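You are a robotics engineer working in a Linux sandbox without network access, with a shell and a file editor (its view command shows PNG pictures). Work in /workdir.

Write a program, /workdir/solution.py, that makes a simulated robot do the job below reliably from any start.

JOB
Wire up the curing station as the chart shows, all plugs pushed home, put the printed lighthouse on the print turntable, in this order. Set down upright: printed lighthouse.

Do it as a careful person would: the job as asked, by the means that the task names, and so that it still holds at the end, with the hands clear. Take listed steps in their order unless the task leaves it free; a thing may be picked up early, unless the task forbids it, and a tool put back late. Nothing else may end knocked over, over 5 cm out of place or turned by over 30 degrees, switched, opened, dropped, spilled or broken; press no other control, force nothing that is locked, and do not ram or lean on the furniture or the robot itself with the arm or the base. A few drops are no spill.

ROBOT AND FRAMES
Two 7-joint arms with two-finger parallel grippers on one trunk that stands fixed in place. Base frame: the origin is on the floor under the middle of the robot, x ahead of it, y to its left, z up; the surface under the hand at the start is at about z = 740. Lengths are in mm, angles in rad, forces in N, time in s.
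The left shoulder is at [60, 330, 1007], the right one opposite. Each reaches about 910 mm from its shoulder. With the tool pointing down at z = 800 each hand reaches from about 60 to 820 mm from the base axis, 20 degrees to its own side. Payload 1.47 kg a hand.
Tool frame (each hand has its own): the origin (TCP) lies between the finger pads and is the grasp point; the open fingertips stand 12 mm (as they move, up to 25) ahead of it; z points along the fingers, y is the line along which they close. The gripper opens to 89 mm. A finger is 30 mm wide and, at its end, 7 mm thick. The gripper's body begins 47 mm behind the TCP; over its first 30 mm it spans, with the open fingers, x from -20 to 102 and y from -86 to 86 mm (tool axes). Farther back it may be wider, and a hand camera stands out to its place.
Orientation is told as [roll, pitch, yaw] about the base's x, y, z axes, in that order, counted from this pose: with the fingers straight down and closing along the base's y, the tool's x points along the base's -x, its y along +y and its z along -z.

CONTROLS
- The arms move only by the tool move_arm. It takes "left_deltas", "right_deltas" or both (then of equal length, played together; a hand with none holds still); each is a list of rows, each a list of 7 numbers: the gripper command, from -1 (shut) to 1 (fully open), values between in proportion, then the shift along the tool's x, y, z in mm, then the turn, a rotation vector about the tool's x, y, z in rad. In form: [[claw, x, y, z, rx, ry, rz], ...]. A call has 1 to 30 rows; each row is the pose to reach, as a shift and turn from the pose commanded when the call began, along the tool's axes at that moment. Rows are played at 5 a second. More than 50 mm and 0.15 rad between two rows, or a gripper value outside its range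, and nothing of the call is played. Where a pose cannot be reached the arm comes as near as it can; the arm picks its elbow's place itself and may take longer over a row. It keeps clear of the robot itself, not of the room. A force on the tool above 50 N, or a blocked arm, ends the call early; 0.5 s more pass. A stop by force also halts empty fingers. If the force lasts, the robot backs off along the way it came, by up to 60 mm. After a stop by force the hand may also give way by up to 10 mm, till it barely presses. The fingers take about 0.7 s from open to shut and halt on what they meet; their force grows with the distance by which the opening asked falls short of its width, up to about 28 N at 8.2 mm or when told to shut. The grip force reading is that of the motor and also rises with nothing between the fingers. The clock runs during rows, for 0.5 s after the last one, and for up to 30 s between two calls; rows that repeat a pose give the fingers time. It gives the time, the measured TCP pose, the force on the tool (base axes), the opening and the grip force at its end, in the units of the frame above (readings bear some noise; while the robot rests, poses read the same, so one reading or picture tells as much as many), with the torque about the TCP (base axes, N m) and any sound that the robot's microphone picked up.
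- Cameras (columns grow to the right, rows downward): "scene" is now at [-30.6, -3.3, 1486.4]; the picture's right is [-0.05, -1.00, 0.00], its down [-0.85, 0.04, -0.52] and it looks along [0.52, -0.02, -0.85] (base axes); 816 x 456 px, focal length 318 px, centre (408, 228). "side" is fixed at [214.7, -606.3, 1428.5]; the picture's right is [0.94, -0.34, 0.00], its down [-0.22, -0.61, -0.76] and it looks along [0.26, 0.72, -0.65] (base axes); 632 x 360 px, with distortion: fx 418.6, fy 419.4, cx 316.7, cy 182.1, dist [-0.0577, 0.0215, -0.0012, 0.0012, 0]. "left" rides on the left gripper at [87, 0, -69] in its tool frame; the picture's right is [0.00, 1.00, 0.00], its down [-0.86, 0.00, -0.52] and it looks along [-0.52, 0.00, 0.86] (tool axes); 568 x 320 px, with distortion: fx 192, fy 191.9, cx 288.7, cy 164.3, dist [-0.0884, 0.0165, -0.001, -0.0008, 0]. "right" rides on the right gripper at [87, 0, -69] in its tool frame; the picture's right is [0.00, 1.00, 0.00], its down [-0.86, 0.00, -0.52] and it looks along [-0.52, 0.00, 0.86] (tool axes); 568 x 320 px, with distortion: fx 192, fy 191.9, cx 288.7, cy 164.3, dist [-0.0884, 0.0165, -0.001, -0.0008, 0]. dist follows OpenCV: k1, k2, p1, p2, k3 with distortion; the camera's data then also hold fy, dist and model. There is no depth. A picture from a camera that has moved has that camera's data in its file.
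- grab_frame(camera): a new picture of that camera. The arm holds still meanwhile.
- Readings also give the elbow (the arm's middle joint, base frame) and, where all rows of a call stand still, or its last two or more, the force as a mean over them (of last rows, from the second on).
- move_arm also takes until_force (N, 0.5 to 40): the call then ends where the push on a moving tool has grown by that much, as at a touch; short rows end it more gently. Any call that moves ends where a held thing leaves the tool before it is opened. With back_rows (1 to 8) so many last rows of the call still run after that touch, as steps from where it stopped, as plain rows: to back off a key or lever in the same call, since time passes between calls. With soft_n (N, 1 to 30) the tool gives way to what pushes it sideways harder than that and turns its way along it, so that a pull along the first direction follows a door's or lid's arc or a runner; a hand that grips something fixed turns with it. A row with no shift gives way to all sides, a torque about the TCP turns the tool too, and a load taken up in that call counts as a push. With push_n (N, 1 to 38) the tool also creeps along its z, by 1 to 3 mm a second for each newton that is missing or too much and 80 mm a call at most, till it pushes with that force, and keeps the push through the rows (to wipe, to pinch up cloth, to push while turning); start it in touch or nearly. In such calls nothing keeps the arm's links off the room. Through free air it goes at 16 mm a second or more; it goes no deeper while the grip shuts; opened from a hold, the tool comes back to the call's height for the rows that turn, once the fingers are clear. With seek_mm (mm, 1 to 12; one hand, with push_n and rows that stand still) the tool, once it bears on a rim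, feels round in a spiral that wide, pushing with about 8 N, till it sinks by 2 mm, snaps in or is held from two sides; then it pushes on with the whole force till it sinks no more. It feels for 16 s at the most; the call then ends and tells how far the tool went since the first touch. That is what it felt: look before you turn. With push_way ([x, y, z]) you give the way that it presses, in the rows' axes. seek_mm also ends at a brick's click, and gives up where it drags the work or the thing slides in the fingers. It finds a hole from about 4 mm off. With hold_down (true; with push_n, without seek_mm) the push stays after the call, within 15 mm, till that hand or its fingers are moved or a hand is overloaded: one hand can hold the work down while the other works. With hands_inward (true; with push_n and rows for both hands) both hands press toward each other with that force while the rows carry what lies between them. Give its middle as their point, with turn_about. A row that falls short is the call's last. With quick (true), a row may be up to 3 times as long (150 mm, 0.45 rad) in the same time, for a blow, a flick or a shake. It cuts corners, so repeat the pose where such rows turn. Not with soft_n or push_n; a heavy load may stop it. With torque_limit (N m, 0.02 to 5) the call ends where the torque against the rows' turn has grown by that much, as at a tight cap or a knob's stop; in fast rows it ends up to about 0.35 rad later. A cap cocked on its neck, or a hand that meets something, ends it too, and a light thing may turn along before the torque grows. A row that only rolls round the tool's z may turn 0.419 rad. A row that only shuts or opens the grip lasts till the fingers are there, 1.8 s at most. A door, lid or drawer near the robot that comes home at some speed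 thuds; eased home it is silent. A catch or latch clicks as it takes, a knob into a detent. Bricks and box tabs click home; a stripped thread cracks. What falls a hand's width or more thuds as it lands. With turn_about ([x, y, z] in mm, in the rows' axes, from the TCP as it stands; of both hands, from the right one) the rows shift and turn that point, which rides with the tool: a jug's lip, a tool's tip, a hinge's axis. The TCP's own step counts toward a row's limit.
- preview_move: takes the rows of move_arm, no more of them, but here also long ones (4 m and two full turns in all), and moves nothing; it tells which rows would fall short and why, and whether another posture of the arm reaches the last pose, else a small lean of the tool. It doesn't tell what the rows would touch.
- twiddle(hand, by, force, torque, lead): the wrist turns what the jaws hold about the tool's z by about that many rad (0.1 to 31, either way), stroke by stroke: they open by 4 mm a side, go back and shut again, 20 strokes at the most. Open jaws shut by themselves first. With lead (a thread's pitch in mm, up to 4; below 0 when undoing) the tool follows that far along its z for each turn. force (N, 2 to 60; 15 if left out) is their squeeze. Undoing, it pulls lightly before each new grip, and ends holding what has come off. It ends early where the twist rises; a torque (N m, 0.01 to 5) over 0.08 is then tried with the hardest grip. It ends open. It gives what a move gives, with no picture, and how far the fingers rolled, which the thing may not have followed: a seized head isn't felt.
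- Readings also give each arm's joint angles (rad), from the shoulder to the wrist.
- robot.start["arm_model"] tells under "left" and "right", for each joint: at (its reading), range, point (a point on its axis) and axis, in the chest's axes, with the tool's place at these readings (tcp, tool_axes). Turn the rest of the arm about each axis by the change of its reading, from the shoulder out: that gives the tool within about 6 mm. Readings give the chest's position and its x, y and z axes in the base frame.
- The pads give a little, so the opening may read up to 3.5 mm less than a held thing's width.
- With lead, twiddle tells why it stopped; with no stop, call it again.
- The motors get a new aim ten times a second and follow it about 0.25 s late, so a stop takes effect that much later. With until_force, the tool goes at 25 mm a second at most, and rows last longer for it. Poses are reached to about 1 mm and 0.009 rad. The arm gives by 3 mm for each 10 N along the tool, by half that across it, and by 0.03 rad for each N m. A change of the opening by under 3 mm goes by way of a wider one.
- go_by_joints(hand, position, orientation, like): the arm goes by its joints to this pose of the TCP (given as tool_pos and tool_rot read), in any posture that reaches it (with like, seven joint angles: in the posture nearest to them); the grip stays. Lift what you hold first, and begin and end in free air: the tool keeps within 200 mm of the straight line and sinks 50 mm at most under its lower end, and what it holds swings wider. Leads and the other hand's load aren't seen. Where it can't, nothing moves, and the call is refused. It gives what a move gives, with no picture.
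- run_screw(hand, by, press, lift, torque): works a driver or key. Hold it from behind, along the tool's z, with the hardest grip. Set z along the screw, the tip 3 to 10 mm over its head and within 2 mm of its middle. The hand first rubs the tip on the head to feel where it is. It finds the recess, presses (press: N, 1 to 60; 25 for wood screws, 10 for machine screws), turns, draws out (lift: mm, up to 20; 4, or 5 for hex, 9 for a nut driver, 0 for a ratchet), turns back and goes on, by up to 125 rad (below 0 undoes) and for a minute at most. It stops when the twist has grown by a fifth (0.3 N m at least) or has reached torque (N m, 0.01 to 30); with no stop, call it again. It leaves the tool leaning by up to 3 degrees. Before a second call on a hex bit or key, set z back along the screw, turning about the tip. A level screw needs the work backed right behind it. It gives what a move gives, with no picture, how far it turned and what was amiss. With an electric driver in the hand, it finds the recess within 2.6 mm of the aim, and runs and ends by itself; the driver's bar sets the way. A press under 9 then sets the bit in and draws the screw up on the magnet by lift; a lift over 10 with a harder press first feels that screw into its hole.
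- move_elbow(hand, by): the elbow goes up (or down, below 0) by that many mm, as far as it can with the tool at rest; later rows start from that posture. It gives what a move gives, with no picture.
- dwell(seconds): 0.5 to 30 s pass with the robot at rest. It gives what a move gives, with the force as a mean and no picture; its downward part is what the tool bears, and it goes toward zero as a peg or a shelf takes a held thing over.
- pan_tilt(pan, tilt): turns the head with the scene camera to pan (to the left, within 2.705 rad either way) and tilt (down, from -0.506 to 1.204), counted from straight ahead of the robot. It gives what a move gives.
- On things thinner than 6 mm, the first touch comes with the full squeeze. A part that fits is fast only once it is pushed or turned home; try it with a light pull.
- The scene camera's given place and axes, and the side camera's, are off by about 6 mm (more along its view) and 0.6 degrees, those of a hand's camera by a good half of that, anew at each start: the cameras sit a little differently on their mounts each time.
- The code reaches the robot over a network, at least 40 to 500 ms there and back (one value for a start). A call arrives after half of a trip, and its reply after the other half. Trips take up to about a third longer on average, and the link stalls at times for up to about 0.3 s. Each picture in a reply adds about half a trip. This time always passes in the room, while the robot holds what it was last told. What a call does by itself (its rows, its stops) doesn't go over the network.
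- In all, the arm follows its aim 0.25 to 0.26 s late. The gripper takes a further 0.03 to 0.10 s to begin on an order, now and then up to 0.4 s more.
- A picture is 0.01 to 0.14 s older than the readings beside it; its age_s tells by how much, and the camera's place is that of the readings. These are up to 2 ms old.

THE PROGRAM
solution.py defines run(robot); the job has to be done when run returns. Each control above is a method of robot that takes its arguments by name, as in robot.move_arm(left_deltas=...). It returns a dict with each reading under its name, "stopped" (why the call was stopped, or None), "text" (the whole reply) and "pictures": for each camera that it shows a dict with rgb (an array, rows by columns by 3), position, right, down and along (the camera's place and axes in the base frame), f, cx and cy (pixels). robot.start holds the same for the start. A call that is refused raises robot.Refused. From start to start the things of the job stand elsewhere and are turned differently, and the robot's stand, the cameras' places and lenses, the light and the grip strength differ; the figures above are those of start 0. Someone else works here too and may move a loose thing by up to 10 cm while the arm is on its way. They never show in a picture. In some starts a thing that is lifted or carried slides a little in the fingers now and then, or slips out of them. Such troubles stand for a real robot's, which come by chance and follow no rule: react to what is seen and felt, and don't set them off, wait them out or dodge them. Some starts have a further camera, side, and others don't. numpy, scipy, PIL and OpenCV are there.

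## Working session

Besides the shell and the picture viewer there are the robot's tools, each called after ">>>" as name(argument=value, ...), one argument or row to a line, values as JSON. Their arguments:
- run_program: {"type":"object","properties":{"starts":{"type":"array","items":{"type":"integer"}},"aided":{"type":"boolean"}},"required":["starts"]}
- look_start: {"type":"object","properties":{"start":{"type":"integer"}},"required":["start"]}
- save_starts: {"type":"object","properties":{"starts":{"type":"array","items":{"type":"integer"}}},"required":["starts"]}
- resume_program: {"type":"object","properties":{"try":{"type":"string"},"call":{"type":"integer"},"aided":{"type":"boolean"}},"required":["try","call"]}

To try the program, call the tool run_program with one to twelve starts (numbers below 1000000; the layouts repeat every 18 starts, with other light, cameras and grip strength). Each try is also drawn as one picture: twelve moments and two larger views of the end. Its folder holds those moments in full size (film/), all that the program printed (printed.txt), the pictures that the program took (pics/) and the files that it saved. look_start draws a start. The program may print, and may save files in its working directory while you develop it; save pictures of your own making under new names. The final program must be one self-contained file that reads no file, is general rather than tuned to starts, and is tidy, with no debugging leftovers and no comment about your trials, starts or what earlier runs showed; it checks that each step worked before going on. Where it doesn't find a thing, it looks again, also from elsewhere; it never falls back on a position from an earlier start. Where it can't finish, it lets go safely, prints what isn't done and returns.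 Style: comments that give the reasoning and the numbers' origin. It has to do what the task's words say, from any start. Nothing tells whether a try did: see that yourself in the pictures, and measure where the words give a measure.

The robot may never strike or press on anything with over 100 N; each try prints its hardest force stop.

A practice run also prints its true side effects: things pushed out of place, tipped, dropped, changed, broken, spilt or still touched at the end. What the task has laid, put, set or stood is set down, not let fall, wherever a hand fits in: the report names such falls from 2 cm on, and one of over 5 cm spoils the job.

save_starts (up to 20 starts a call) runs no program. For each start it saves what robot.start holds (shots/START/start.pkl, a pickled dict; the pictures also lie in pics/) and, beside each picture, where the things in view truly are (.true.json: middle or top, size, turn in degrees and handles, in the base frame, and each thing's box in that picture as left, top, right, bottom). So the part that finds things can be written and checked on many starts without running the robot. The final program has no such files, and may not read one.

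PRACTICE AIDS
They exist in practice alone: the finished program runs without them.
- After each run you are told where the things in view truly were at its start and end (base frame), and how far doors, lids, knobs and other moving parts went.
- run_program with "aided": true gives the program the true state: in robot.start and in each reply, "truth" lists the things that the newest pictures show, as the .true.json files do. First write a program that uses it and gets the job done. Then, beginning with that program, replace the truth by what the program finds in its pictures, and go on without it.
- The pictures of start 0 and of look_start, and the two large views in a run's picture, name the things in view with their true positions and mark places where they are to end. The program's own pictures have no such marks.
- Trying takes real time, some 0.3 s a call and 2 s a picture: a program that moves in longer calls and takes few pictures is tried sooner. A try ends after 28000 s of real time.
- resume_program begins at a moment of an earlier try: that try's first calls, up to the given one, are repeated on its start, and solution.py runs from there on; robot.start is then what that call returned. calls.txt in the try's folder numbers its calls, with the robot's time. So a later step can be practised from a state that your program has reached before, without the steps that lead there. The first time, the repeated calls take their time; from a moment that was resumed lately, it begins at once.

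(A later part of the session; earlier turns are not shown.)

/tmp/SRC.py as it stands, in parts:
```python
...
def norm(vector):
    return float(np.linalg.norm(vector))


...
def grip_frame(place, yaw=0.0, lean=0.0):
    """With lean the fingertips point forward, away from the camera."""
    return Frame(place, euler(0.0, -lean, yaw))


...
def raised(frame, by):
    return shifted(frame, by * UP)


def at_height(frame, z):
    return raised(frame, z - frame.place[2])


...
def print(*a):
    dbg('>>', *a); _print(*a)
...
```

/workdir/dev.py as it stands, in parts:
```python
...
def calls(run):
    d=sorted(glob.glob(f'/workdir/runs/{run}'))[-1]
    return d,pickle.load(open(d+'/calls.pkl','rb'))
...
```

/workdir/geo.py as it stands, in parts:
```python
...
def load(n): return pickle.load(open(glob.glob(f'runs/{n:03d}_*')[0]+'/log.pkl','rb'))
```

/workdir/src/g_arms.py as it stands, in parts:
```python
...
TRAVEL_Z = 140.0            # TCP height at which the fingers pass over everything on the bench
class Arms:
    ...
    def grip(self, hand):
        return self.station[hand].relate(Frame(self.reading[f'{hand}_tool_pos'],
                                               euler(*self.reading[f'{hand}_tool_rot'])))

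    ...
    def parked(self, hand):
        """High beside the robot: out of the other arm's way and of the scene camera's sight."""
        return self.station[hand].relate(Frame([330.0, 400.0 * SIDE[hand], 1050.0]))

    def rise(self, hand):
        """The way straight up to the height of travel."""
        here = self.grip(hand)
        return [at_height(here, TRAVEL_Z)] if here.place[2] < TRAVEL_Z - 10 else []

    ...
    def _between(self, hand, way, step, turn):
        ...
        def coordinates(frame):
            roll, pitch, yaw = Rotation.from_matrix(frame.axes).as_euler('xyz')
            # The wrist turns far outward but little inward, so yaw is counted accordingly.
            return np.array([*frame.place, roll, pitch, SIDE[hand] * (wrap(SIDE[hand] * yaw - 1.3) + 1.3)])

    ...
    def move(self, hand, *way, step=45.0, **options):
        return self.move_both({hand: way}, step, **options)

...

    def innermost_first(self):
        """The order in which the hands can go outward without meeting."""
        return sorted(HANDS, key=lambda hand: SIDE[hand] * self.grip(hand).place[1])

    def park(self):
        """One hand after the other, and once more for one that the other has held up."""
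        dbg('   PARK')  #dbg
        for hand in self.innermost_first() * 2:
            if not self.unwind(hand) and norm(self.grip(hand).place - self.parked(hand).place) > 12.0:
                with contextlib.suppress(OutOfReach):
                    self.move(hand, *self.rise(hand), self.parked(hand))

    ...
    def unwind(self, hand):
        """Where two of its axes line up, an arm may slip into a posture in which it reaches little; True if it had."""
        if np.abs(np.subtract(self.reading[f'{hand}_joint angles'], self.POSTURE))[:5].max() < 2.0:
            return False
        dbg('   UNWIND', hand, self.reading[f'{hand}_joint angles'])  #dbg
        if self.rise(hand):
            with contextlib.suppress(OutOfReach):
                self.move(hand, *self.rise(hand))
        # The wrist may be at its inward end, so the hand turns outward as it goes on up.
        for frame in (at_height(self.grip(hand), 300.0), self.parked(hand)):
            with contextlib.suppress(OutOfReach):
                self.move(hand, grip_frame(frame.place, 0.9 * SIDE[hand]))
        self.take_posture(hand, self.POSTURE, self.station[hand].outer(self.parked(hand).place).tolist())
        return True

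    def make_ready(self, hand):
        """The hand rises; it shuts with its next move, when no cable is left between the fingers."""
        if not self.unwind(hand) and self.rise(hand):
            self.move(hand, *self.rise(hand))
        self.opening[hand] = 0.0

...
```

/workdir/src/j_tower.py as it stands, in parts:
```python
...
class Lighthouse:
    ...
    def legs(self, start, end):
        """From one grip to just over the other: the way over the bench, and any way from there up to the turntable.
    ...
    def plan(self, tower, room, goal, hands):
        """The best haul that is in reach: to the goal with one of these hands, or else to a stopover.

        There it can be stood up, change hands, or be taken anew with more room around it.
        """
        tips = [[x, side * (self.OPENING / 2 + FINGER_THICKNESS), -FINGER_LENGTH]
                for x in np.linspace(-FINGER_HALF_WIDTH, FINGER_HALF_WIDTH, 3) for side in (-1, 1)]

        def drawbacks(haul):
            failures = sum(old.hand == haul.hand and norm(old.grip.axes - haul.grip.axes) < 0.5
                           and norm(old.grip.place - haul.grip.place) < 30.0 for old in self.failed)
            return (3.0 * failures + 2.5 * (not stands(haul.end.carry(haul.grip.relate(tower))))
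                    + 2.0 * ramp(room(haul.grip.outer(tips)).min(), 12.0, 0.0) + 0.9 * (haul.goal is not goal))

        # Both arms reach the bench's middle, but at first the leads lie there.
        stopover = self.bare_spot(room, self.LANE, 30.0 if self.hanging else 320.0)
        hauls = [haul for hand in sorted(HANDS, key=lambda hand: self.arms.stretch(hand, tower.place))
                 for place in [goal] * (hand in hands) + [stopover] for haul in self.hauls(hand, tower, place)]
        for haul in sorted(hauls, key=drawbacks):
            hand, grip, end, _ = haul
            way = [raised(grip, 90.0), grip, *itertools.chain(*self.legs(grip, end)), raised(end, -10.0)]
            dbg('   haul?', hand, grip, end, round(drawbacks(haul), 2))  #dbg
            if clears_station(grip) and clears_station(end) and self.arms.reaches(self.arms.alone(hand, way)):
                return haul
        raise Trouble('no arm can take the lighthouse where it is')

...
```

```bash
cd /workdir && cat src/i_job.py
```

```text
# ---------------------------------------------------------------- the job
HOVER = 55.0                # over the grip: the camera then has 1.3 px to the mm on the plug
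# TCP x, y (to the hand's own side), z, yaw (outward) and lean of the views of the sockets.
CALIBRATION_POSES = ((-150, 150, 140, -0.4, 0.5), (-70, 120, 98, 0.35, 0.1),
                     (-110, -20, 160, -0.2, 0.0), (-90, 60, 98, 0.0, 0.35))
# From the first pose both hand cameras together see the bench from its edge to the sockets.
SURVEY_POSES = ((-200, 120, 175, 0.0, 0.0), (-235, 200, 210, 0.0, 0.0), (-140, 160, 150, 0.0, 0.0))


def mirrored(hand, x, y, z, yaw, lean):
    return grip_frame([x, SIDE[hand] * y, z], SIDE[hand] * yaw, lean)


def get_bearings(arms):
    """Finds the station for each arm and returns the two sockets of each lead, left one first."""
    for pan, tilt in ((0.0, 0.95), (0.0, 0.75), (0.3, 0.9), (-0.3, 0.9)):
        try:
            arms.move_alone('left', arms.parked('left'))
            arms.robot.pan_tilt(pan=pan, tilt=tilt)
            scene = View(arms.robot.grab_frame(camera='scene')['pictures']['scene'])
            station = find_station(scene)
            rows = read_chart(scene)
            views = {hand: [] for hand in HANDS}
            for hand in HANDS:
                arms.station[hand] = station
                arms.make_ready(hand)
                for pose in CALIBRATION_POSES:
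                    arms.move_alone(hand, mirrored(hand, *pose))
                    views[hand].append(arms.look(hand))
                    if len(views[hand]) == 1:
                        arms.station[hand] = shift_station(views[hand][0], station)
                station, arms.mount[hand] = calibrate(views[hand], arms.station[hand])
                arms.station[hand] = station
                arms.move_alone(hand, mirrored(hand, -175, 260, 175, 0.0, 0.0))      # out of the other's way
                dbg(hand, station, arms.mount[hand].round(3))  #dbg
            devices = ring_colours(views['left'] + views['right'])
            return {colour: sorted((port, devices[colour]), reverse=True) for colour, port in zip(rows, PORT_Y)}
        except SETBACKS as trouble:
            print(f'Looking again: {trouble}.')
    raise Trouble('the station and its chart could not be made out')


# How a move is made: the plug as it lies, the hand, and whether that takes it with the pin towards the camera.
Step = namedtuple('Step', 'cost move plug hand backwards grasp')


def frame_of(plug):
    """A planned plug's frame: on the bench, or just before its socket."""
    if plug.seated:
        return seat(plug.place.imag, Wiring.PIN_DEPTH + 28.0)
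    return level_frame(plug.place.real, plug.place.imag, PLUG_HALF_WIDTH, plug.yaw)


def lean_for(plug):
    return lean_at(plug.place.imag) if plug.seated else LEAN


class Wiring:
    ROUNDS = 36             # a dozen moves, and room for new tries at each
    PIN_DEPTH = PIN_TIP - PLUG_HALF_LENGTH - 1.0
    LOW, HIGH = 62.0, 200.0     # a carried plug: just over the seated ones, and with its whole cable in the air
    TOP = 500.0             # a lifted plug: the other one then dangles over everything
    SPAN = 280.0            # from plug to plug; beyond that the cable begins to pull
    TENSION = 4.0           # N; a lead that slides freely needs far less

    def __init__(self, arms, sockets):
        self.arms, self.sockets = arms, sockets
        self.colours = {y: colour for colour, ys in sockets.items() for y in ys}
        self.filled, self.pushed_again = set(), set()       # sockets
        self.tries = []         # the steps that have been begun
        self.shifts = Counter()     # how often each lead has been moved without being plugged in

    def missing(self):
        return [f'the {colour} lead\'s {"timer" if y in PORT_Y else "device"} end'
                for y, colour in self.colours.items() if y not in self.filled]

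    def run(self, lighthouse):
        looks = stowings = 0
        for _ in range(self.ROUNDS):
            try:
                survey = self.survey(SURVEY_POSES[looks % len(SURVEY_POSES)])
                lighthouse.hanging = bool(self.filled)
                if not self.missing():
                    if self.check_seats():
                        return
                elif stowings < 4 and lighthouse.in_the_way(survey.views):
                    stowings += 1
                    lighthouse.bring(onto_turntable=False)
                elif len(survey.courses) < len(LEADS) and looks < len(SURVEY_POSES) - 1:
                    looks += 1          # a plug is hidden; if it is from everywhere, the others may uncover it
                else:
                    looks += 1          # after a setback the next look is from elsewhere
                    planner = Planner(survey, self.arms.shoulders, self.shifts)
                    self.take_step(self.choose(survey, planner), survey, planner)
                    looks = 0
            except SETBACKS as trouble:
                print(f'Trying anew: {trouble}.')
                self.let_go()
        raise Trouble('the wiring does not come right')

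    def survey(self, pose):
        arms = self.arms
        for hand in arms.innermost_first():
            arms.make_ready(hand)       # shut fingers hide the least
            arms.move(hand, mirrored(hand, *pose))
        if max(map(arms.gap, HANDS)) > 2.0:
            raise Trouble('a lead hangs in the fingers')
        survey = Survey([arms.look(hand) for hand in HANDS], self.sockets)
        dbg_survey(self.arms, survey)  #dbg
        self.filled = survey.filled
        return survey

    # ------------------------------------------------------------ which plug next
    def choose(self, survey, planner):
        """The first step of the best plan that an arm can make."""
        arms, limits = self.arms, {}        # from which stretch on a kind of move has proved out of reach

        @functools.lru_cache(None)
        def surroundings(colour, end):
            return Surroundings(survey.views, colour, survey.plugs[colour][end])

        @functools.lru_cache(None)
        def takings(colour, end, lean):
            """The ways of taking a plug: cost, hand, backwards, grasp."""
            plug, found = survey.plugs[colour][end], []
            # A plug that still lies where it was reached for is better taken in another way, or later.
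            failed = [(old.hand, old.backwards) for old in self.tries
                      if old.move.colour == colour and norm(old.plug.place - plug.place) < 25.0]
            for backwards in (False, True):
                grasp = surroundings(colour, end).grasp(lean, backwards)
                for hand in HANDS:
                    cost = grasp.cost + inward(hand, grasp.grip.yaw) + 4.0 * backwards
                    found.append((cost + len(failed) + 2.0 * failed.count((hand, backwards)), hand, backwards, grasp))
            dbg('   option', colour, end, lean, 'grasp', round(found[0][3].cost, 2), 'tries', failed)  #dbg
            return found

        def stretch_for(hand, move):
            ends = [survey.plugs[move.colour][move.end].place, frame_of(move.goal).place]
            # High over the landing, the arm has about 90 mm less reach.
            return max(*arms.stretch(hand, ends),
                       90.0 + abs(move.landing.place - arms.shoulders[hand]) if move.landing else 0.0)

        def kind(hand, backwards, move):
            return hand, backwards, move.colour, move.end, move.goal.seated, bool(move.landing)

        def best_step(move):
            plug, steps = survey.plugs[move.colour][move.end], []
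            for cost, hand, backwards, grasp in takings(move.colour, move.end, lean_for(move.goal)):
                stretch = stretch_for(hand, move)
                cost += inward(hand, wrap(move.goal.yaw + np.pi * backwards))
                if backwards and move.goal.seated or stretch > limits.get(kind(hand, backwards, move), np.inf):
                    cost = np.inf
                steps.append(Step(cost + stretch / 5000 + 6.0 * ramp(stretch, 700, 900),
                                  move, plug, hand, backwards, grasp))
            return min(steps, key=lambda step: step.cost)

        for _ in range(12):
            moves = planner.plan(lambda move: best_step(move).cost)
            if not moves:
                break
            step = best_step(moves[0])
            grip = step.grasp.grip
            way = [at_height(grip, TRAVEL_Z), step.grasp.entry, grip]
            goal = seat(step.move.goal.place.imag, -3.0) if step.move.goal.seated else frame_of(step.move.goal)
            onward = [grip_for(frame, grip.relate(step.plug))
                      for frame in self.flight(survey, step.move, step.plug) + [goal]]
            if clears_station(onward[-2]) and arms.reaches(arms.alone(step.hand, way + onward)):
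                return step
            stretch = stretch_for(step.hand, step.move) - 20.0 if arms.reaches(arms.alone(step.hand, way)) else 0.0
            limits[kind(step.hand, step.backwards, step.move)] = stretch
        raise Trouble('no plug can be taken as things are seen from here')

    def flight(self, survey, move, start):
        """The frames through which a plug is carried, up to just before or over its goal.

        Raised and drawn back, it peels its cable off the bench and lets it down anew, on top of all
        else.  But a cable that stays under another would lift that, so then the plug is kept low.
        """
        other, goal = flat(survey.plugs[move.colour][1 - move.end].place), frame_of(move.goal)
        covered = survey.covered_at(move.colour)
        peeled = bool(move.landing) or not covered.size

        def aloft(frame, other):
            z = self.HIGH if peeled else self.LOW
            back = min(0.35 * z * peeled, max(frame.place[0] + 240.0, 0.0))
            frame = level_frame(frame.place[0] - back, frame.place[1], z, frame.yaw)
            room = np.sqrt(max(self.SPAN ** 2 - abs(flat(frame.place) - other) ** 2, 0.0))
            return at_height(frame, np.clip(room, self.LOW, z))

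        def dangling(place, z):
            """Nose up, for a longer reach; the cable then comes down about 40 mm behind the plug."""
            return Frame([np.clip(place.real + 40.0, -280.0, -55.0), place.imag, z],
                         euler(0.0, -0.4 * ramp(z, 200.0, 400.0), 0.0))

        frames = [aloft(start, other)]
        if move.landing:
            # Pulled up from where it lies under others, a cable slides through without dragging them along.
            over = flat(along(survey.courses[move.colour], covered)).mean() if covered.size else other
            # The other plug touches down 35 mm ahead and topples the way that the cable is then laid.
            course = foretold(move.end, move.goal, move.landing).course[::2 * move.end - 1]
            other, pin = course[1], course[1] + 1.4 * (course[0] - course[2])
            frames += [dangling(over, 300.0), dangling(over, self.TOP), dangling(pin, self.TOP),
                       dangling(pin, 425.0), dangling(course[8], 340.0), dangling(course[15], 250.0)]
        # Turning near the boxes would swing the hand against them.
        last = shifted(goal, -20.0 * AHEAD) if move.goal.seated else goal
        frames.append(aloft(last, other))
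        return frames + ([raised(last, 20.0), goal] if move.goal.seated else [raised(goal, 22.0)])

    # ------------------------------------------------------------ one plug
    def take_step(self, step, survey, planner):
        arms, move, hand = self.arms, step.move, step.hand
        dbg_step(step, planner, survey)  #dbg
        self.tries.append(step)
        self.shifts[move.colour] += not move.goal.seated
        plug, views = self.sight_plug(step, survey)
        grasp = Surroundings(views, move.colour, plug).grasp(lean_for(move.goal), step.backwards)
        if not np.isfinite(grasp.cost):
            raise Trouble(f'the {move.colour} plug lies too near the boxes')
        dbg('   grasp', round(grasp.cost, 2), grasp.opening, plug.relate(grasp.entry), 'covered', grasp.covered)  #dbg
        held = self.pick_plug(hand, move.colour, plug, grasp)
        flight = [grip_for(frame, held) for frame in self.flight(survey, move, plug)]
        if arms.move(hand, *flight, step=25.0, until_force=self.TENSION):
            print(f'The {move.colour} lead is caught.')
            self.lay_down(hand, grasp.grip)
        elif not move.goal.seated:
            self.lay_down(hand, grip_for(frame_of(move.goal), held))
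        elif not self.plug_in(hand, held, move.goal.place.imag):
            self.lay_down(hand, grip_for(frame_of(planner.spot_instead(move)), held))

    def sight_plug(self, step, survey):
        """Brings the hand over the plug; returns the plug's frame as seen from near, and the views."""
        arms, hand, colour = self.arms, step.hand, step.move.colour
        arms.opening[hand] = PLUG_OPENING
        hover = raised(step.grasp.grip, HOVER)
        arms.move_alone(hand, at_height(hover, TRAVEL_Z), hover)
        near = [arms.look(hand)]
        plug = fit_shape(near, colour, PLUG, step.plug, (6, 6, 0, 0, 0, 0.2), (9.0, 3.5))
        if likeness(near, colour, PLUG, plug) < 0.66 or norm(plug.place - step.plug.place) > 9.0:
            raise Trouble(f'the {colour} plug is no longer where it was')

        def lies_flat():
            return plug.place[2] < PLUG_HALF_WIDTH + 1.3 and abs(plug.rise) < 0.06

        plug = fit_shape(survey.views + near, colour, PLUG, plug, (3, 3, 3, 0, 0.1, 0.1), (3.5,))
        dbg('   3 views', plug); dbg_truth(self.arms, colour)  #dbg
        if not lies_flat():
            # It may rest on a cable; a second near view, from the side, tells its height and tilt.
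            sides = [raised(shifted(hover, way * 70.0 * hover.axes[:, 1]), 10.0) for way in (-1, 1)]
            for side in sorted(sides, key=lambda frame: frame.place[0] + 0.3 * arms.stretch(hand, frame.place)):
                if clears_station(side) and arms.reaches({hand: [side]}):
                    arms.move(hand, side)
                    near.append(arms.look(hand))
                    arms.move(hand, hover)
                    plug = fit_shape(near, colour, PLUG, plug, (3, 3, 3, 0, 0.1, 0.1), (3.5,))
                    dbg('   2 near views', plug)  #dbg
                    break
        if lies_flat():
            level = level_frame(*plug.place[:2], PLUG_HALF_WIDTH, plug.yaw)
            plug = fit_shape(near, colour, PLUG, level, (3, 3, 0, 0, 0, 0.1), (3.5,))
        if any(norm(plug.place - seat(y).place) < 8.0 for y in self.filled):
            raise Trouble(f'that {colour} plug is in its socket already')
        return plug, survey.views + near

    def pick_plug(self, hand, colour, plug, grasp):
        """Takes the plug off the bench and returns its frame in the grip."""
        arms, grip = self.arms, grasp.grip
        arms.opening[hand] = grasp.opening
        arms.move(hand, at_height(grasp.entry, arms.grip(hand).place[2]), raised(grasp.entry, 24.0), step=15.0)
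        if arms.move(hand, grasp.entry, step=4.0, until_force=4.0):
            if arms.grip(hand).place[2] > grasp.entry.place[2] + 5.0:
                raise Trouble(f'the fingers met something over the {colour} plug')
            # They stand on a cable; a little higher they let it lie and still reach the plug.
            grip = at_height(grip, arms.grip(hand).place[2] + 1.0)
            arms.move(hand, at_height(grasp.entry, grip.place[2]), step=4.0)
        if norm((grip.place - grasp.entry.place)[:2]) > 3.0:
            arms.move(hand, grip, step=4.0, until_force=6.0)

        # The plug may have been nudged on the way, so the last word is that of a new picture.
        for corrections in range(3):
            view, here = arms.look(hand), arms.grip(hand)
            now = fit_shape([view], colour, PLUG, plug, (6, 4, 0, 0, 0, 0.2))
            wanted = at_height(now.carry(plug.relate(grip)), here.place[2])
            miss = here.relate(wanted)
            dbg('   before closing', now, round(likeness([view], colour, PLUG, now), 2), 'miss', miss)  #dbg
            if likeness([view], colour, PLUG, now) < 0.6 or abs(miss.place[1]) > 7.0 or abs(miss.yaw) > 0.5:
                raise Trouble(f'the {colour} plug is not between the fingers')
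            if abs(miss.place[0]) < 2.5:
                break
            if corrections == 2:
                raise Trouble(f'the {colour} plug gives way before the fingers')
            arms.move(hand, wanted, step=4.0, until_force=6.0)
        # The body is 14 mm wide.  A first closing to just that finds a stray cable without crushing it.
        for opening in (13.0, 0.0):
            arms.set_fingers(hand, opening)
            if not 12.5 < arms.gap(hand) < 14.8:
                raise Trouble(f'the fingers did not close on the {colour} plug alone')

        # Closing centres the plug and turns it into line; its place along the fingers stays.
        here = arms.grip(hand)
        held = here.relate(now)
        held = Frame(held.place * [1, 0, 1], euler(0.0, -held.rise, np.pi * (held.axes[0, 0] < 0)))
        way = [raised(here, 4.0)]
        if grasp.covered:       # the nose is drawn out from under the cable before it is lifted
            way.append(shifted(way[0], -35.0 * heading(here.yaw)))
        arms.move(hand, *way, raised(way[-1], 20.0), step=12.0)
        return held

    def plug_in(self, hand, held, y):
        """Pushes the plug that is held before its socket home; False if it is still in the hand."""
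        arms, colour = self.arms, self.colours[y]
        if arms.gap(hand) < 11.0:
            raise Trouble(f'the {colour} plug slipped out of the fingers')
        view, here = arms.look(hand), arms.grip(hand)
        now = fit_shape([view], colour, PLUG, here.carry(held), (4, 0.5, 0, 0, 0, 0))
        dbg('   in hand', held, 'slip', here.carry(held).relate(now), round(likeness([view], colour, PLUG, now), 2)); dbg_truth(self.arms, colour, hand)  #dbg
        if likeness([view], colour, PLUG, now) < 0.6 or norm(here.carry(held).place - now.place) > 5.0:
            print(f'The {colour} plug has shifted in the fingers.')
            return False
        held = here.relate(now)

        def out():
            """How far the plug is out of home, if it has kept its place in the fingers."""
            return seat(y).place[0] - arms.grip(hand).outer(held.place)[0]

        arms.heard = ''
        if not arms.move(hand, grip_for(seat(y, self.PIN_DEPTH + 5.0), held), step=5.0, until_force=8.0):
            # Firm enough for the catch, but a pin that meets the rim does not shift the plug in the grip.
            arms.move(hand, grip_for(seat(y, self.PIN_DEPTH + 2.0), held), grip_for(seat(y, -9.0), held),
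                      step=2.0, until_force=15.0)
            if 'snap' not in arms.heard:
                dbg('   SEEK from', round(out(), 1))  #dbg
                arms.press(hand, 2.0)
                arms.seek(hand)
            self.press_home(hand)
        snapped, left_out = 'snap' in arms.heard, out()
        dbg('   home', snapped, 'depth', round(left_out, 1))  #dbg
        if not snapped and left_out > 4.0:
            print(f'The {colour} plug did not go in.')
            arms.move(hand, shifted(arms.grip(hand), -45.0 * AHEAD), step=8.0)
            return False
        self.release(hand, PLUG_OPENING)
        if not snapped or left_out > 2.5:
            self.push_again(y)
        return True

    def press_home(self, hand):
        """The catch has 2 mm of play.  A light push is left, or the hand would spring ahead as it opens."""
        self.arms.press(hand, 11.0)
        self.arms.press(hand, 3.0)

    def release(self, hand, opening):
        self.arms.set_fingers(hand, opening)
        self.arms.move(hand, raised(self.arms.grip(hand), 45.0), step=20.0)

    def drop_off(self, hand):
        """Lets go on the bench.  The cable turns a freed plug, which then jams between narrow fingers."""
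        arms, low = self.arms, self.arms.grip(hand)
        for opening in (45.0, 70.0):
            self.release(hand, opening)
            arms.set_fingers(hand, 9.0)
            if arms.gap(hand) < 11.0:
                return
            arms.move(hand, low, step=5.0, until_force=3.0)
        self.release(hand, 70.0)

    def lay_down(self, hand, grip):
        arms = self.arms
        here = arms.grip(hand)
        if norm((here.place - grip.place)[:2]) > 10.0:
            z = max(here.place[2], grip.place[2] + self.LOW)
            arms.move(hand, at_height(here, z), at_height(grip, z), raised(grip, 22.0), step=20.0)
        arms.move(hand, raised(grip, -3.0), step=2.0, until_force=3.0)      # slowly, as the bench is hard
        self.drop_off(hand)

    def let_go(self):
        """After a setback: lays a plug that is still held on the bench and lifts the hands."""
        arms = self.arms
        for hand in HANDS:
            here = arms.grip(hand)
            try:
                if arms.opening[hand] == 0.0 and arms.gap(hand) > 2.0 and here.place[2] > 45.0:
                    clear = shifted(here, min(-90.0 - here.place[0], 0.0) * AHEAD)
                    arms.move(hand, clear, step=10.0)
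                    arms.move(hand, at_height(clear, tip_drop(here.rise) + DEEP), step=3.0, until_force=3.0)
                    self.drop_off(hand)
                elif here.place[2] < 45.0 and here.place[0] < -50.0:
                    self.drop_off(hand)
                elif here.place[2] < 85.0:
                    self.release(hand, PLUG_OPENING)
            except Trouble as trouble:
                print(f'While letting go: {trouble}.')

    # ------------------------------------------------------------ are they home?
    def view_of_socket(self, y):
        arms = self.arms
        hand = min(HANDS, key=lambda hand: arms.stretch(hand, ring_at(y)))
        arms.make_ready(hand)
        arms.move_alone(hand, *(grip_frame([-50.0, y, z], 0.0, LEAN) for z in (TRAVEL_Z, 105.0)))
        return hand, arms.look(hand)

    def standing_out(self, view, y):
        """How far the view shows a plug out of home."""
        colour = self.colours[y]
        plug = fit_shape([view], colour, PLUG, seat(y), (4, 1, 0, 0, 0, 0.05))
        dbg('   seat', colour, y, 'out', round(seat(y).place[0] - plug.place[0], 2), plug, round(likeness([view], colour, PLUG, plug), 2))  #dbg
        if likeness([view], colour, PLUG, plug) < 0.5:
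            raise Trouble(f'the {colour} plug is not in its socket')
        return seat(y).place[0] - plug.place[0]

    def push_again(self, y):
        arms, colour = self.arms, self.colours[y]
        hand, view = self.view_of_socket(y)
        grip = plug_grip(seat(y, min(self.standing_out(view, y), 6.0) + 1.0), lean_at(y))
        print(f'Pushing the {colour} plug home again.')
        arms.opening[hand] = PLUG_OPENING
        arms.move(hand, at_height(grip, arms.grip(hand).place[2]), raised(grip, 26.0), step=20.0)
        if arms.move(hand, grip, step=4.0, until_force=4.0):
            raise Trouble(f'the fingers met something beside the {colour} plug')
        arms.set_fingers(hand, 0.0)
        arms.move(hand, shifted(grip, 20.0 * AHEAD), step=2.0, until_force=20.0)
        self.press_home(hand)
        self.release(hand, PLUG_OPENING)
        self.pushed_again.add(y)

    def check_seats(self):
        """Looks at every plug from near, since a pull on a cable can draw one out; True if all were home."""
        doubtful = []
        for ys in np.reshape(sorted(self.colours, reverse=True), (-1, 2)):
            _, view = self.view_of_socket(ys.mean())
            dbg_truth(self.arms)  #dbg
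            # A small gap that a firm push has not taken away is an error of the picture.
            # Before a device's ring, which has its colour, a plug seems about 1 mm farther out.
            doubtful += [y for y in ys if self.standing_out(view, y)
                         > (3.0 if y in self.pushed_again else 1.1) + 0.8 * (y in DEVICE_Y)]
        for y in doubtful:
            self.push_again(y)
        return not doubtful
```

```bash
cd /workdir && ls runs/026_start1 && sed -n 105,114p runs/026_start1/calls.txt | cut -c1-400; cat e4.py; cat devtail.py
```

```text
calls.pkl
calls.txt
dbg.txt
film
film.png
pics
printed.txt
solution.py
105 179.4 s move_arm
106 180.5 s move_arm
107 187.3 s move_arm
108 190.0 s move_arm
109 192.3 s move_arm
110 193.5 s move_arm
111 195.3 s move_arm
112 196.2 s move_arm
113 197.0 s move_arm
114 197.9 s move_arm

# experiment: lay the lighthouse down on purpose with several headings, then stow it and bring it to the turntable
def run(robot):
    arms = Arms(robot)
    get_bearings(arms)
    L = Lighthouse(arms)
    rng = np.random.default_rng(int(abs(robot.start['left_tool_pos'][0]) * 10))
    for n in range(3):
        try:
            tower, view = L.find()
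            hand = 'left'
            if stands(tower):
                for _ in range(60):
                    back = rng.random() < 0.5
                    lean, after = ((0.5, -0.9), (-0.7, 0.55))[int(back)]
                    grip = grip_frame(tower.outer([41, 0, 0]) + 6 * UP, SIDE[hand] * (1.3 if back else 0.0), lean)
                    end = grip_frame([rng.uniform(-250, -80), rng.uniform(300, 375), 31], rng.uniform(-0.5, 2.6), after)
                    way = [at_height(grip, 110), at_height(end, 110), raised(end, 25)]
                    if clears_station(end) and clears_station(grip) and arms.reaches(arms.alone(hand, [grip] + way)): break
                L.pick(hand, tower, grip)
                try:
                    arms.move(hand, *way, step=18.0)
                finally:
                    L.let_go(hand)
                print('laid', L.find()[0])
        except Trouble as t:
            print('setup', t)
        try:
            L.bring(False); print('stowed', L.find()[0])
        except Trouble as t:
            print('exp', t)
    L.hanging = True
    print(L.bring(True) or L.bring(True))
    arms.move_alone('right', arms.parked('right'))


# ================= development only
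import pickle as _pickle, time as _time, traceback as _tb
Frame.__repr__ = lambda f: '(%.1f %.1f %.1f y%.0f r%.0f)' % (*f.place, np.degrees(f.yaw), np.degrees(f.rise))
Wiring.ROUNDS = 24
STATE = {'truth': None, 'lines': []}
def dbg(*a):
    line = ' '.join(str(x) for x in a)
    STATE['lines'].append(line)
    if STATE.get('live'):
        with open('dbg.txt', 'a') as f: f.write(line + '\n')
def dbg_move(arms, ways, options):
    r = arms.reading
    h = list(ways)[0]
    dbg('     #%d t%.0f' % (STATE.get('calls', 0), r['clock']), h[0], 'to', ways[h][-1], '->', arms.grip(h), 'F', r[h + '_wrist_force'], 'gap', r[h + '_finger_gap'],
        {k: v for k, v in options.items() if k != 'push_way'} or '', (r['stopped'] or '')[:75].replace('the force on the tool changed by as much as was ask', 'TOUCH'),
        {k: v for k, v in r.items() if not k.startswith(('left_', 'right_', 'chest', 'head', 'text', 'truth', 'pictures', 'clock', 'stopped', 'left joints', 'right joints', 'stops'))} or '')
def true_frame(t):
    s = STATE['station']
    if 'plug' in t['name']:
        return s.relate(Frame(t['centre'], euler(0, np.radians(t['tilt'] - 90), np.radians(t['yaw'] + 90))))
    return s.relate(Frame(t['centre'], euler(0, np.radians(t['tilt'] - 90), np.radians(t['yaw']))))
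def dbg_truth(arms, what='plug', hand=None):
    if not STATE['truth']: return
    STATE.setdefault('station', arms.station['right'])
    out = []
    for t in STATE['truth']:
        if what in t['name'] and 'lead' not in t['name'] and ('plug' in t['name'] or what == 'lighthouse'):
            f = true_frame(t)
            if hand:
                f = arms.grip(hand).relate(f)
                if norm(f.place) > 50: continue
            out.append(t['name'][0] + repr(f))
    dbg('      TRUE', *out)
def _short(m): return m.colour[0] + 'LR'[m.end] + ('' if m.goal.seated else '(%d,%d)' % (m.goal.place.real, m.goal.place.imag)) + ('^(%d,%d)' % (m.landing.place.real, m.landing.place.imag) if m.landing else '')
def dbg_plan(beam):
    for total, spent, moves, _ in beam[:1]: dbg('   plan %.1f' % total, *map(_short, moves))
def dbg_survey(arms, survey):
    dbg('SURVEY filled', sorted(survey.filled), 'under', {a[0] + b[0]: [int(s) for s in m] for (a, b), m in survey.below.items() if m.size}); dbg_truth(arms)
    STATE.setdefault('surveys', []).append(dict(call=STATE.get('calls'), courses=survey.courses, below={k: (m,) for k, m in survey.below.items()},
        plugs={c: [(p.place, p.axes) for p in ps] for c, ps in survey.plugs.items()}, filled=survey.filled, sockets=survey.sockets,
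        station={h: (f.place, f.axes) for h, f in arms.station.items()}, mount=arms.mount))
    _pickle.dump(STATE['surveys'], open('surveys.pkl', 'wb'))
def dbg_step(step, planner, survey):
    m = step.move; cost, after = planner.after(planner.start, m)
    dbg('STEP', step.hand, _short(m), step.plug, 'cost %.1f+%.1f' % (cost, step.cost), 'covered', survey.covered_at(m.colour).round(), 'BACKWARDS' * step.backwards)
    STATE['surveys'][-1].update(move=_short(m), colour=m.colour, foretold=after.lays[m.colour].course, full=tuple(m[:2]) + (tuple(m.goal), m.landing and tuple(m.landing)))
    _pickle.dump(STATE['surveys'], open('surveys.pkl', 'wb'))
class _Proxy:
    def __init__(s, robot):
        s._r = robot; s.start = robot.start; s.Refused = robot.Refused; s.log = [('start', {}, robot.start)]
    def save(s):
        slim = [(n, kw, {k: ({c: {a: b for a, b in q.items() if a != 'rgb'} for c, q in v.items()} if k == 'pictures' else v) for k, v in r.items()}) for n, kw, r in s.log]
        _pickle.dump(slim, open('calls.pkl', 'wb'))
    def __getattr__(s, name):
        def call(**kw):
            STATE['calls'] = STATE.get('calls', 0) + 1
            r = getattr(s._r, name)(**kw)
            if name == 'grab_frame':
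                old = STATE['truth'] if s.log[-1][0] == 'grab_frame' and STATE['truth'] else []
                STATE['truth'] = r.get('truth') and r['truth'] + [t for t in old if all(t['name'] != u['name'] or t.get('centre') != u.get('centre') for u in r['truth'])]
                dbg('     #%d PIC' % STATE['calls'], kw['camera'])
            s.log.append((name, kw, r))
            if name == 'grab_frame' or STATE['calls'] % 10 == 0 or 'cannot go on' in str(r.get('stopped')): s.save()
            return r
        return call
_run, _print = run, print
def print(*a):
    dbg('>>', *a); _print(*a)
def run(robot):
    STATE['live'] = True
    p = _Proxy(robot); t0 = _time.process_time(); w0 = _time.time()
    try:
        _run(p)
    except Exception:
        dbg(_tb.format_exc()); _print(_tb.format_exc()[-900:])
    finally:
        _print('cpu %.0f s, wall %s +%.0f' % (_time.process_time() - t0, _time.strftime('%M:%S', _time.gmtime(w0)), _time.time() - w0))
        p.save()
```

```bash
cd /workdir && python3 - <<'E'
import pickle
L=pickle.load(open('runs/026_start1/calls.pkl','rb'))
for i in list(range(98,114)):
    n,kw,r=L[i]
    print(i,n,r.get('left_tool_pos'),r.get('left_tool_rot'),r.get('left_joint angles'),r.get('left_elbow'))
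print(L[111][2]['text'][:1500])
import json
print(json.dumps(L[0][2]['arm_model']['left'])[:1500])
E
```

```text
98 preview_move None None None None
99 move_arm [409.7, 278.5, 888.5] [0.0, 0.686, 3.138] [-0.021, -0.543, 0.382, 3.121, 0.328, -0.124, 0.035] [-50.9, 308.7, 1285.5]
100 move_arm [418.9, 266.5, 882.1] [0.002, 0.803, -2.616] [0.098, 0.117, 0.75, 2.672, 1.705, -0.871, -0.52] [127.0, 287.3, 1292.4]
101 move_arm [418.4, 266.9, 824.3] [-0.002, 0.801, -2.625] [0.154, 0.372, 0.67, 2.728, 1.424, -1.0, -0.206] [199.6, 275.6, 1261.2]
102 grab_frame None None None None
103 move_arm [416.8, 264.4, 770.9] [-0.002, 0.801, -2.616] [0.222, 0.62, 0.56, 2.702, 1.243, -1.131, -0.01] [255.4, 256.8, 1219.3]
104 grab_frame None None None None
105 move_arm [418.0, 266.4, 771.2] [0.005, 0.797, -2.604] [0.215, 0.614, 0.56, 2.704, 1.239, -1.124, -0.009] [254.5, 260.0, 1220.1]
106 move_arm [417.8, 266.5, 771.2] [0.005, 0.797, -2.606] [0.215, 0.614, 0.56, 2.704, 1.241, -1.124, -0.009] [254.5, 260.0, 1220.1]
107 move_arm [351.3, 279.0, 812.6] [0.0, -0.263, 1.154] [1.337, -0.565, -1.091, 2.8, -1.038, 0.923, -0.894] [75.4, 472.3, 1268.2]
108 move_arm [329.5, 283.1, 816.0] [-0.002, -0.604, 0.344] [0.995, -0.869, -0.922, 3.156, -1.726, 0.888, -1.26] [-14.7, 519.3, 1222.0]
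109 move_arm [330.1, 283.4, 804.6] [-0.004, -0.604, 0.345] [1.033, -0.791, -0.976, 3.142, -1.806, 0.852, -1.18] [2.3, 512.9, 1234.0]
110 move_arm [330.1, 283.4, 804.6] [-0.004, -0.604, 0.345] [1.033, -0.792, -0.976, 3.142, -1.806, 0.853, -1.18] [2.3, 512.9, 1234.0]
111 move_arm [329.9, 283.5, 825.4] [-0.002, -0.604, 0.345] [0.52, -0.686, -0.393, 3.163, -1.501, 0.511, -1.319] [-59.8, 418.1, 1266.6]
112 move_arm [330.0, 283.2, 825.5] [-0.004, -0.604, 0.345] [0.522, -0.684, -0.393, 3.163, -1.503, 0.511, -1.318] [-59.8, 418.1, 1266.6]
113 move_arm [330.0, 283.2, 825.5] [-0.004, -0.604, 0.345] [0.522, -0.684, -0.393, 3.163, -1.503, 0.511, -1.318] [-59.8, 418.1, 1266.6]
clock: 195.3
left_tool_pos: [329.9, 283.5, 825.4]
left_tool_rot: [-0.002, -0.604, 0.345]
left_wrist_force: [0.1, 0.4, 0.1]
left_wrist_torque: [-0.02, -0.02, 0.01]
left_finger_gap: 47.7
left_grip_force: 0.1
left_joint angles: [0.52, -0.686, -0.393, 3.163, -1.501, 0.511, -1.319]
left_elbow: [-59.8, 418.1, 1266.6]
left hand out of reach, approached as far as the arm can: row 2 (row 2: the arm would meet the robot's body; short by 7.0 mm and 0.0 rad)
right_tool_pos: [329.7, -400.0, 1049.7]
right_tool_rot: [0.0, 0.005, 0.0]
right_wrist_force: [-1.2, 0.2, 0.1]
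right_wrist_torque: [-0.01, 0.0, 0.01]
right_finger_gap: 0.0
right_grip_force: 18.9
right_joint angles: [1.049, -1.143, -0.717, 2.332, -0.656, 1.787, -2.601]
right_elbow: [-35.2, -563.5, 1165.9]
left joints allow a turn about the tool's z of: [1.745, 0.0]
chest position: [-0.1, 0.1, 1007.1]
chest axes: [[1.0, 0.0, 0.0001], [0.0, 1.0, -0.0001], [-0.0001, 0.0001, 1.0]]
head pan, tilt: [0.0, 0.949]
{"at": [1.06465, -0.50632, -0.39898, 2.06158, -0.18954, 1.55282, -2.42636], "range": [[-3.05433, 3.05433], [-2.02458, 2.05949], [-3.05433, 3.05433], [-0.05236, 3.15905], [-3.05433, 3.05433], [-1.65806, 3.10669], [-3.05433, 3.05433]], "point": [[60.0, 330.0, 0.0], [60.0, 330.0, 0.0], [-8.9, 454.3, 256.2], [29.5, 427.2, 279.7], [298.7, 212.8, 349.6], [298.7, 212.8, 349.6], [356.1, 163.0, 252.6]], "axis": [[0.0, 0.0, -1.0], [0.8746, 0.4849, 0.0], [0.2351, -0.4241, -0.8746], [0.6412, 0.7439, -0.1884], [-0.7551, 0.6554, 0.0182], [0.6555, 0.7552, 0.0], [0.0, -0.0001, 1.0]], "slides": [false, false, false, false, false, false, false], "tcp": [356.1, 163.0, 102.8], "tool_axes": [[-1.0, -0.0004, 0.0], [-0.0004, 1.0, 0.0001], [0.0, 0.0001, -1.0]]}
```

View /workdir/runs/026_start1/film.png

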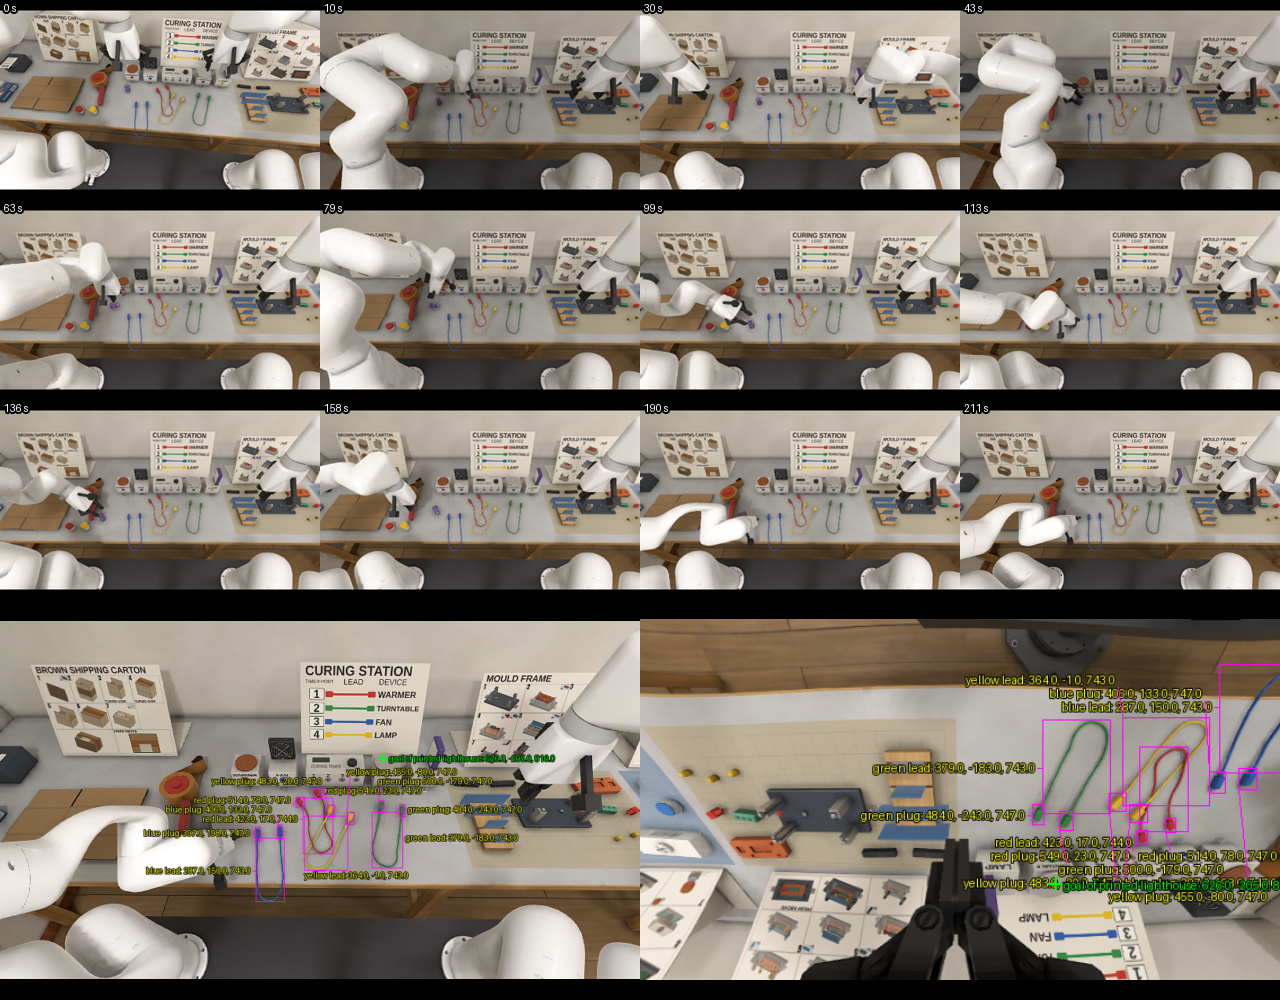

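```bash
cd /workdir && python3 - <<'E'
import re
p='src/g_arms.py'; s=open(p).read()
s=s.replace('''    def innermost_first(self):''','''    def get_up(self, hand):
        """Rises.  Near its shoulder a leaning hand cannot, as the elbow folds to its end; it is then set upright."""
        here = self.grip(hand)
        for frame in (at_height(here, TRAVEL_Z), grip_frame([*here.place[:2], TRAVEL_Z], here.yaw)):
            if self.rise(hand):
                with contextlib.suppress(OutOfReach):
                    self.move(hand, frame)

    def innermost_first(self):''')
s=s.replace('''        for hand in self.innermost_first() * 2:
            if not self.unwind(hand) and norm(self.grip(hand).place - self.parked(hand).place) > 12.0:
''','''        for hand in self.innermost_first() * 2:
            self.get_up(hand)
            if not self.unwind(hand) and norm(self.grip(hand).place - self.parked(hand).place) > 12.0:
''')
s=s.replace('''        if self.rise(hand):
            with contextlib.suppress(OutOfReach):
                self.move(hand, *self.rise(hand))
        # The wrist''','''        # The wrist''')
s=s.replace('''        if not self.unwind(hand) and self.rise(hand):
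            self.move(hand, *self.rise(hand))
        self.opening[hand] = 0.0''','''        self.get_up(hand)
        self.unwind(hand)
        self.opening[hand] = 0.0''')
open(p,'w').write(s)
p='src/j_tower.py'; s=open(p).read()
s=s.replace('''            way = [raised(grip, 90.0), grip, *itertools.chain(*self.legs(grip, end)), raised(end, -10.0)]
''','''            way = [raised(grip, 90.0), grip, *itertools.chain(*self.legs(grip, end)),
                   raised(end, -10.0), raised(end, 60.0)]
''')
open(p,'w').write(s)
E
sed -n 118,185p src/g_arms.py; diff -r old/src_025 src
```

```text
        return self.move_both({hand: way}, step, **options)

    def move_alone(self, hand, *way):
        """With both hands empty.  Arms that are crossed, hinder each other or wind up are parked first."""
        if SIDE[hand] * self.grip(OTHER[hand]).place[1] < 150.0:
            with contextlib.suppress(OutOfReach):
                self.move_both(self.alone(hand, way))
                return
        self.park()
        self.move_both(self.alone(hand, way))

    def get_up(self, hand):
        """Rises.  Near its shoulder a leaning hand cannot, as the elbow folds to its end; it is then set upright."""
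        here = self.grip(hand)
        for frame in (at_height(here, TRAVEL_Z), grip_frame([*here.place[:2], TRAVEL_Z], here.yaw)):
            if self.rise(hand):
                with contextlib.suppress(OutOfReach):
                    self.move(hand, frame)

    def innermost_first(self):
        """The order in which the hands can go outward without meeting."""
        return sorted(HANDS, key=lambda hand: SIDE[hand] * self.grip(hand).place[1])

    def park(self):
        """One hand after the other, and once more for one that the other has held up."""
        dbg('   PARK')  #dbg
        for hand in self.innermost_first() * 2:
            self.get_up(hand)
            if not self.unwind(hand) and norm(self.grip(hand).place - self.parked(hand).place) > 12.0:
                with contextlib.suppress(OutOfReach):
                    self.move(hand, *self.rise(hand), self.parked(hand))

    def set_fingers(self, hand, opening):
        self.opening[hand] = opening
        self.move(hand, self.grip(hand), step=1.0)

    def take_posture(self, hand, joints, place):
        """Goes by the joints to a place in the base frame; only from up high, as the tool may sink by 50 mm."""
        if self.grip(hand).place[2] > 250.0:
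            with contextlib.suppress(self.robot.Refused):
                self.reading = self.robot.go_by_joints(hand=hand, position=place,
                                                       orientation=[0.0, 0.0, 0.0], like=joints)
                dbg('   POSTURE', hand, self.reading[f'{hand}_joint angles'], self.reading['stopped'])  #dbg

    def unwind(self, hand):
        """Where two of its axes line up, an arm may slip into a posture in which it reaches little; True if it had."""
        if np.abs(np.subtract(self.reading[f'{hand}_joint angles'], self.POSTURE))[:5].max() < 2.0:
            return False
        dbg('   UNWIND', hand, self.reading[f'{hand}_joint angles'])  #dbg
        # The wrist may be at its inward end, so the hand turns outward as it goes on up.
        for frame in (at_height(self.grip(hand), 300.0), self.parked(hand)):
            with contextlib.suppress(OutOfReach):
                self.move(hand, grip_frame(frame.place, 0.9 * SIDE[hand]))
        self.take_posture(hand, self.POSTURE, self.station[hand].outer(self.parked(hand).place).tolist())
        return True

    def make_ready(self, hand):
        """The hand rises; it shuts with its next move, when no cable is left between the fingers."""
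        self.get_up(hand)
        self.unwind(hand)
        self.opening[hand] = 0.0

    def stretch_out(self, hand):
        """Readies one arm for its longest reach."""
        self.move_alone(hand, self.parked(hand))
        self.take_posture(hand, self.FORWARD, [400.0, -80.0 * SIDE[hand], 1020.0])

    def seek(self, hand):
diff -r old/src_025/g_arms.py src/g_arms.py
128a129,136
>     def get_up(self, hand):
>         """Rises.  Near its shoulder a leaning hand cannot, as the elbow folds to its end; it is then set upright."""
>         here = self.grip(hand)
>         for frame in (at_height(here, TRAVEL_Z), grip_frame([*here.place[:2], TRAVEL_Z], here.yaw)):
>             if self.rise(hand):
>                 with contextlib.suppress(OutOfReach):
>                     self.move(hand, frame)
> 
136a145
>             self.get_up(hand)
158,160d166
<         if self.rise(hand):
<             with contextlib.suppress(OutOfReach):
<                 self.move(hand, *self.rise(hand))
170,171c176,177
<         if not self.unwind(hand) and self.rise(hand):
<             self.move(hand, *self.rise(hand))
---
>         self.get_up(hand)
>         self.unwind(hand)
diff -r old/src_025/i_job.py src/i_job.py
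81a82
>                 lighthouse.hanging = bool(self.filled)
371c372
<         arms.move(hand, raised(grip, -3.0), step=4.0, until_force=3.0)
---
>         arms.move(hand, raised(grip, -3.0), step=2.0, until_force=3.0)      # slowly, as the bench is hard
383c384
<                     arms.move(hand, at_height(clear, tip_drop(here.rise) + DEEP), step=5.0, until_force=3.0)
---
>                     arms.move(hand, at_height(clear, tip_drop(here.rise) + DEEP), step=3.0, until_force=3.0)
diff -r old/src_025/j_tower.py src/j_tower.py
11d10
<     MIDDLE = (LANE, 30.0)   # in easy reach of both arms
18a18
>         self.hanging = False    # whether cables hang from plugs in their sockets
25,28c25,27
<     @staticmethod
<     def has_fallen(tower):
<         """Whether it lies, or stands between the hanging cables: a lead may then be caught with it."""
<         return not stands(tower) or -90.0 < tower.place[0] < 0.0
---
>     def may_snag(self, tower):
>         """Whether it lies, or stands between hanging cables: a lead may then be caught with it."""
>         return self.hanging and (not stands(tower) or -90.0 < tower.place[0] < 0.0)
88,89c87,91
<             if grip.place[0] < -110.0:      # only cables lie here
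<                 return [at_height(grip, max(grip.place[2] + 22.0, 60.0))]
---
>             low = at_height(grip, max(grip.place[2] + 22.0, 60.0))
>             if grip.place[0] < -110.0:      # nothing here is higher than a plug, and the hand has room to turn
>                 return [low]
>             if not self.hanging:
>                 return [low, Frame([-130.0, *low.place[1:]], grip.axes)]
104c106
<         """The best haul that is in reach: to the goal with one of these hands, or else to the middle of the bench.
---
>         """The best haul that is in reach: to the goal with one of these hands, or else to a stopover.
114,115c116,117
<             return (failures + 2.0 * ramp(room(haul.grip.outer(tips)).min(), 12.0, 0.0) + 0.9 * (haul.goal is not goal)
<                     + 2.5 * (not stands(haul.end.carry(haul.grip.relate(tower)))))
---
>             return (3.0 * failures + 2.5 * (not stands(haul.end.carry(haul.grip.relate(tower))))
>                     + 2.0 * ramp(room(haul.grip.outer(tips)).min(), 12.0, 0.0) + 0.9 * (haul.goal is not goal))
117c119,120
<         middle = self.bare_spot(room, *self.MIDDLE)
---
>         # Both arms reach the bench's middle, but at first the leads lie there.
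>         stopover = self.bare_spot(room, self.LANE, 30.0 if self.hanging else 320.0)
119c122
<                  for place in [goal] * (hand in hands) + [middle] for haul in self.hauls(hand, tower, place)]
---
>                  for place in [goal] * (hand in hands) + [stopover] for haul in self.hauls(hand, tower, place)]
122c125,126
<             way = [raised(grip, 90.0), grip, *itertools.chain(*self.legs(grip, end)), raised(end, -10.0)]
---
>             way = [raised(grip, 90.0), grip, *itertools.chain(*self.legs(grip, end)),
>                    raised(end, -10.0), raised(end, 60.0)]
174c178
<         guard = {'until_force': Wiring.TENSION} if self.has_fallen(refuge.carry(held)) else {}
---
>         guard = {'until_force': Wiring.TENSION} if self.may_snag(refuge.carry(held)) else {}
217c221
<                 if onto_turntable and self.has_fallen(tower):
---
>                 if onto_turntable and self.may_snag(tower):
```

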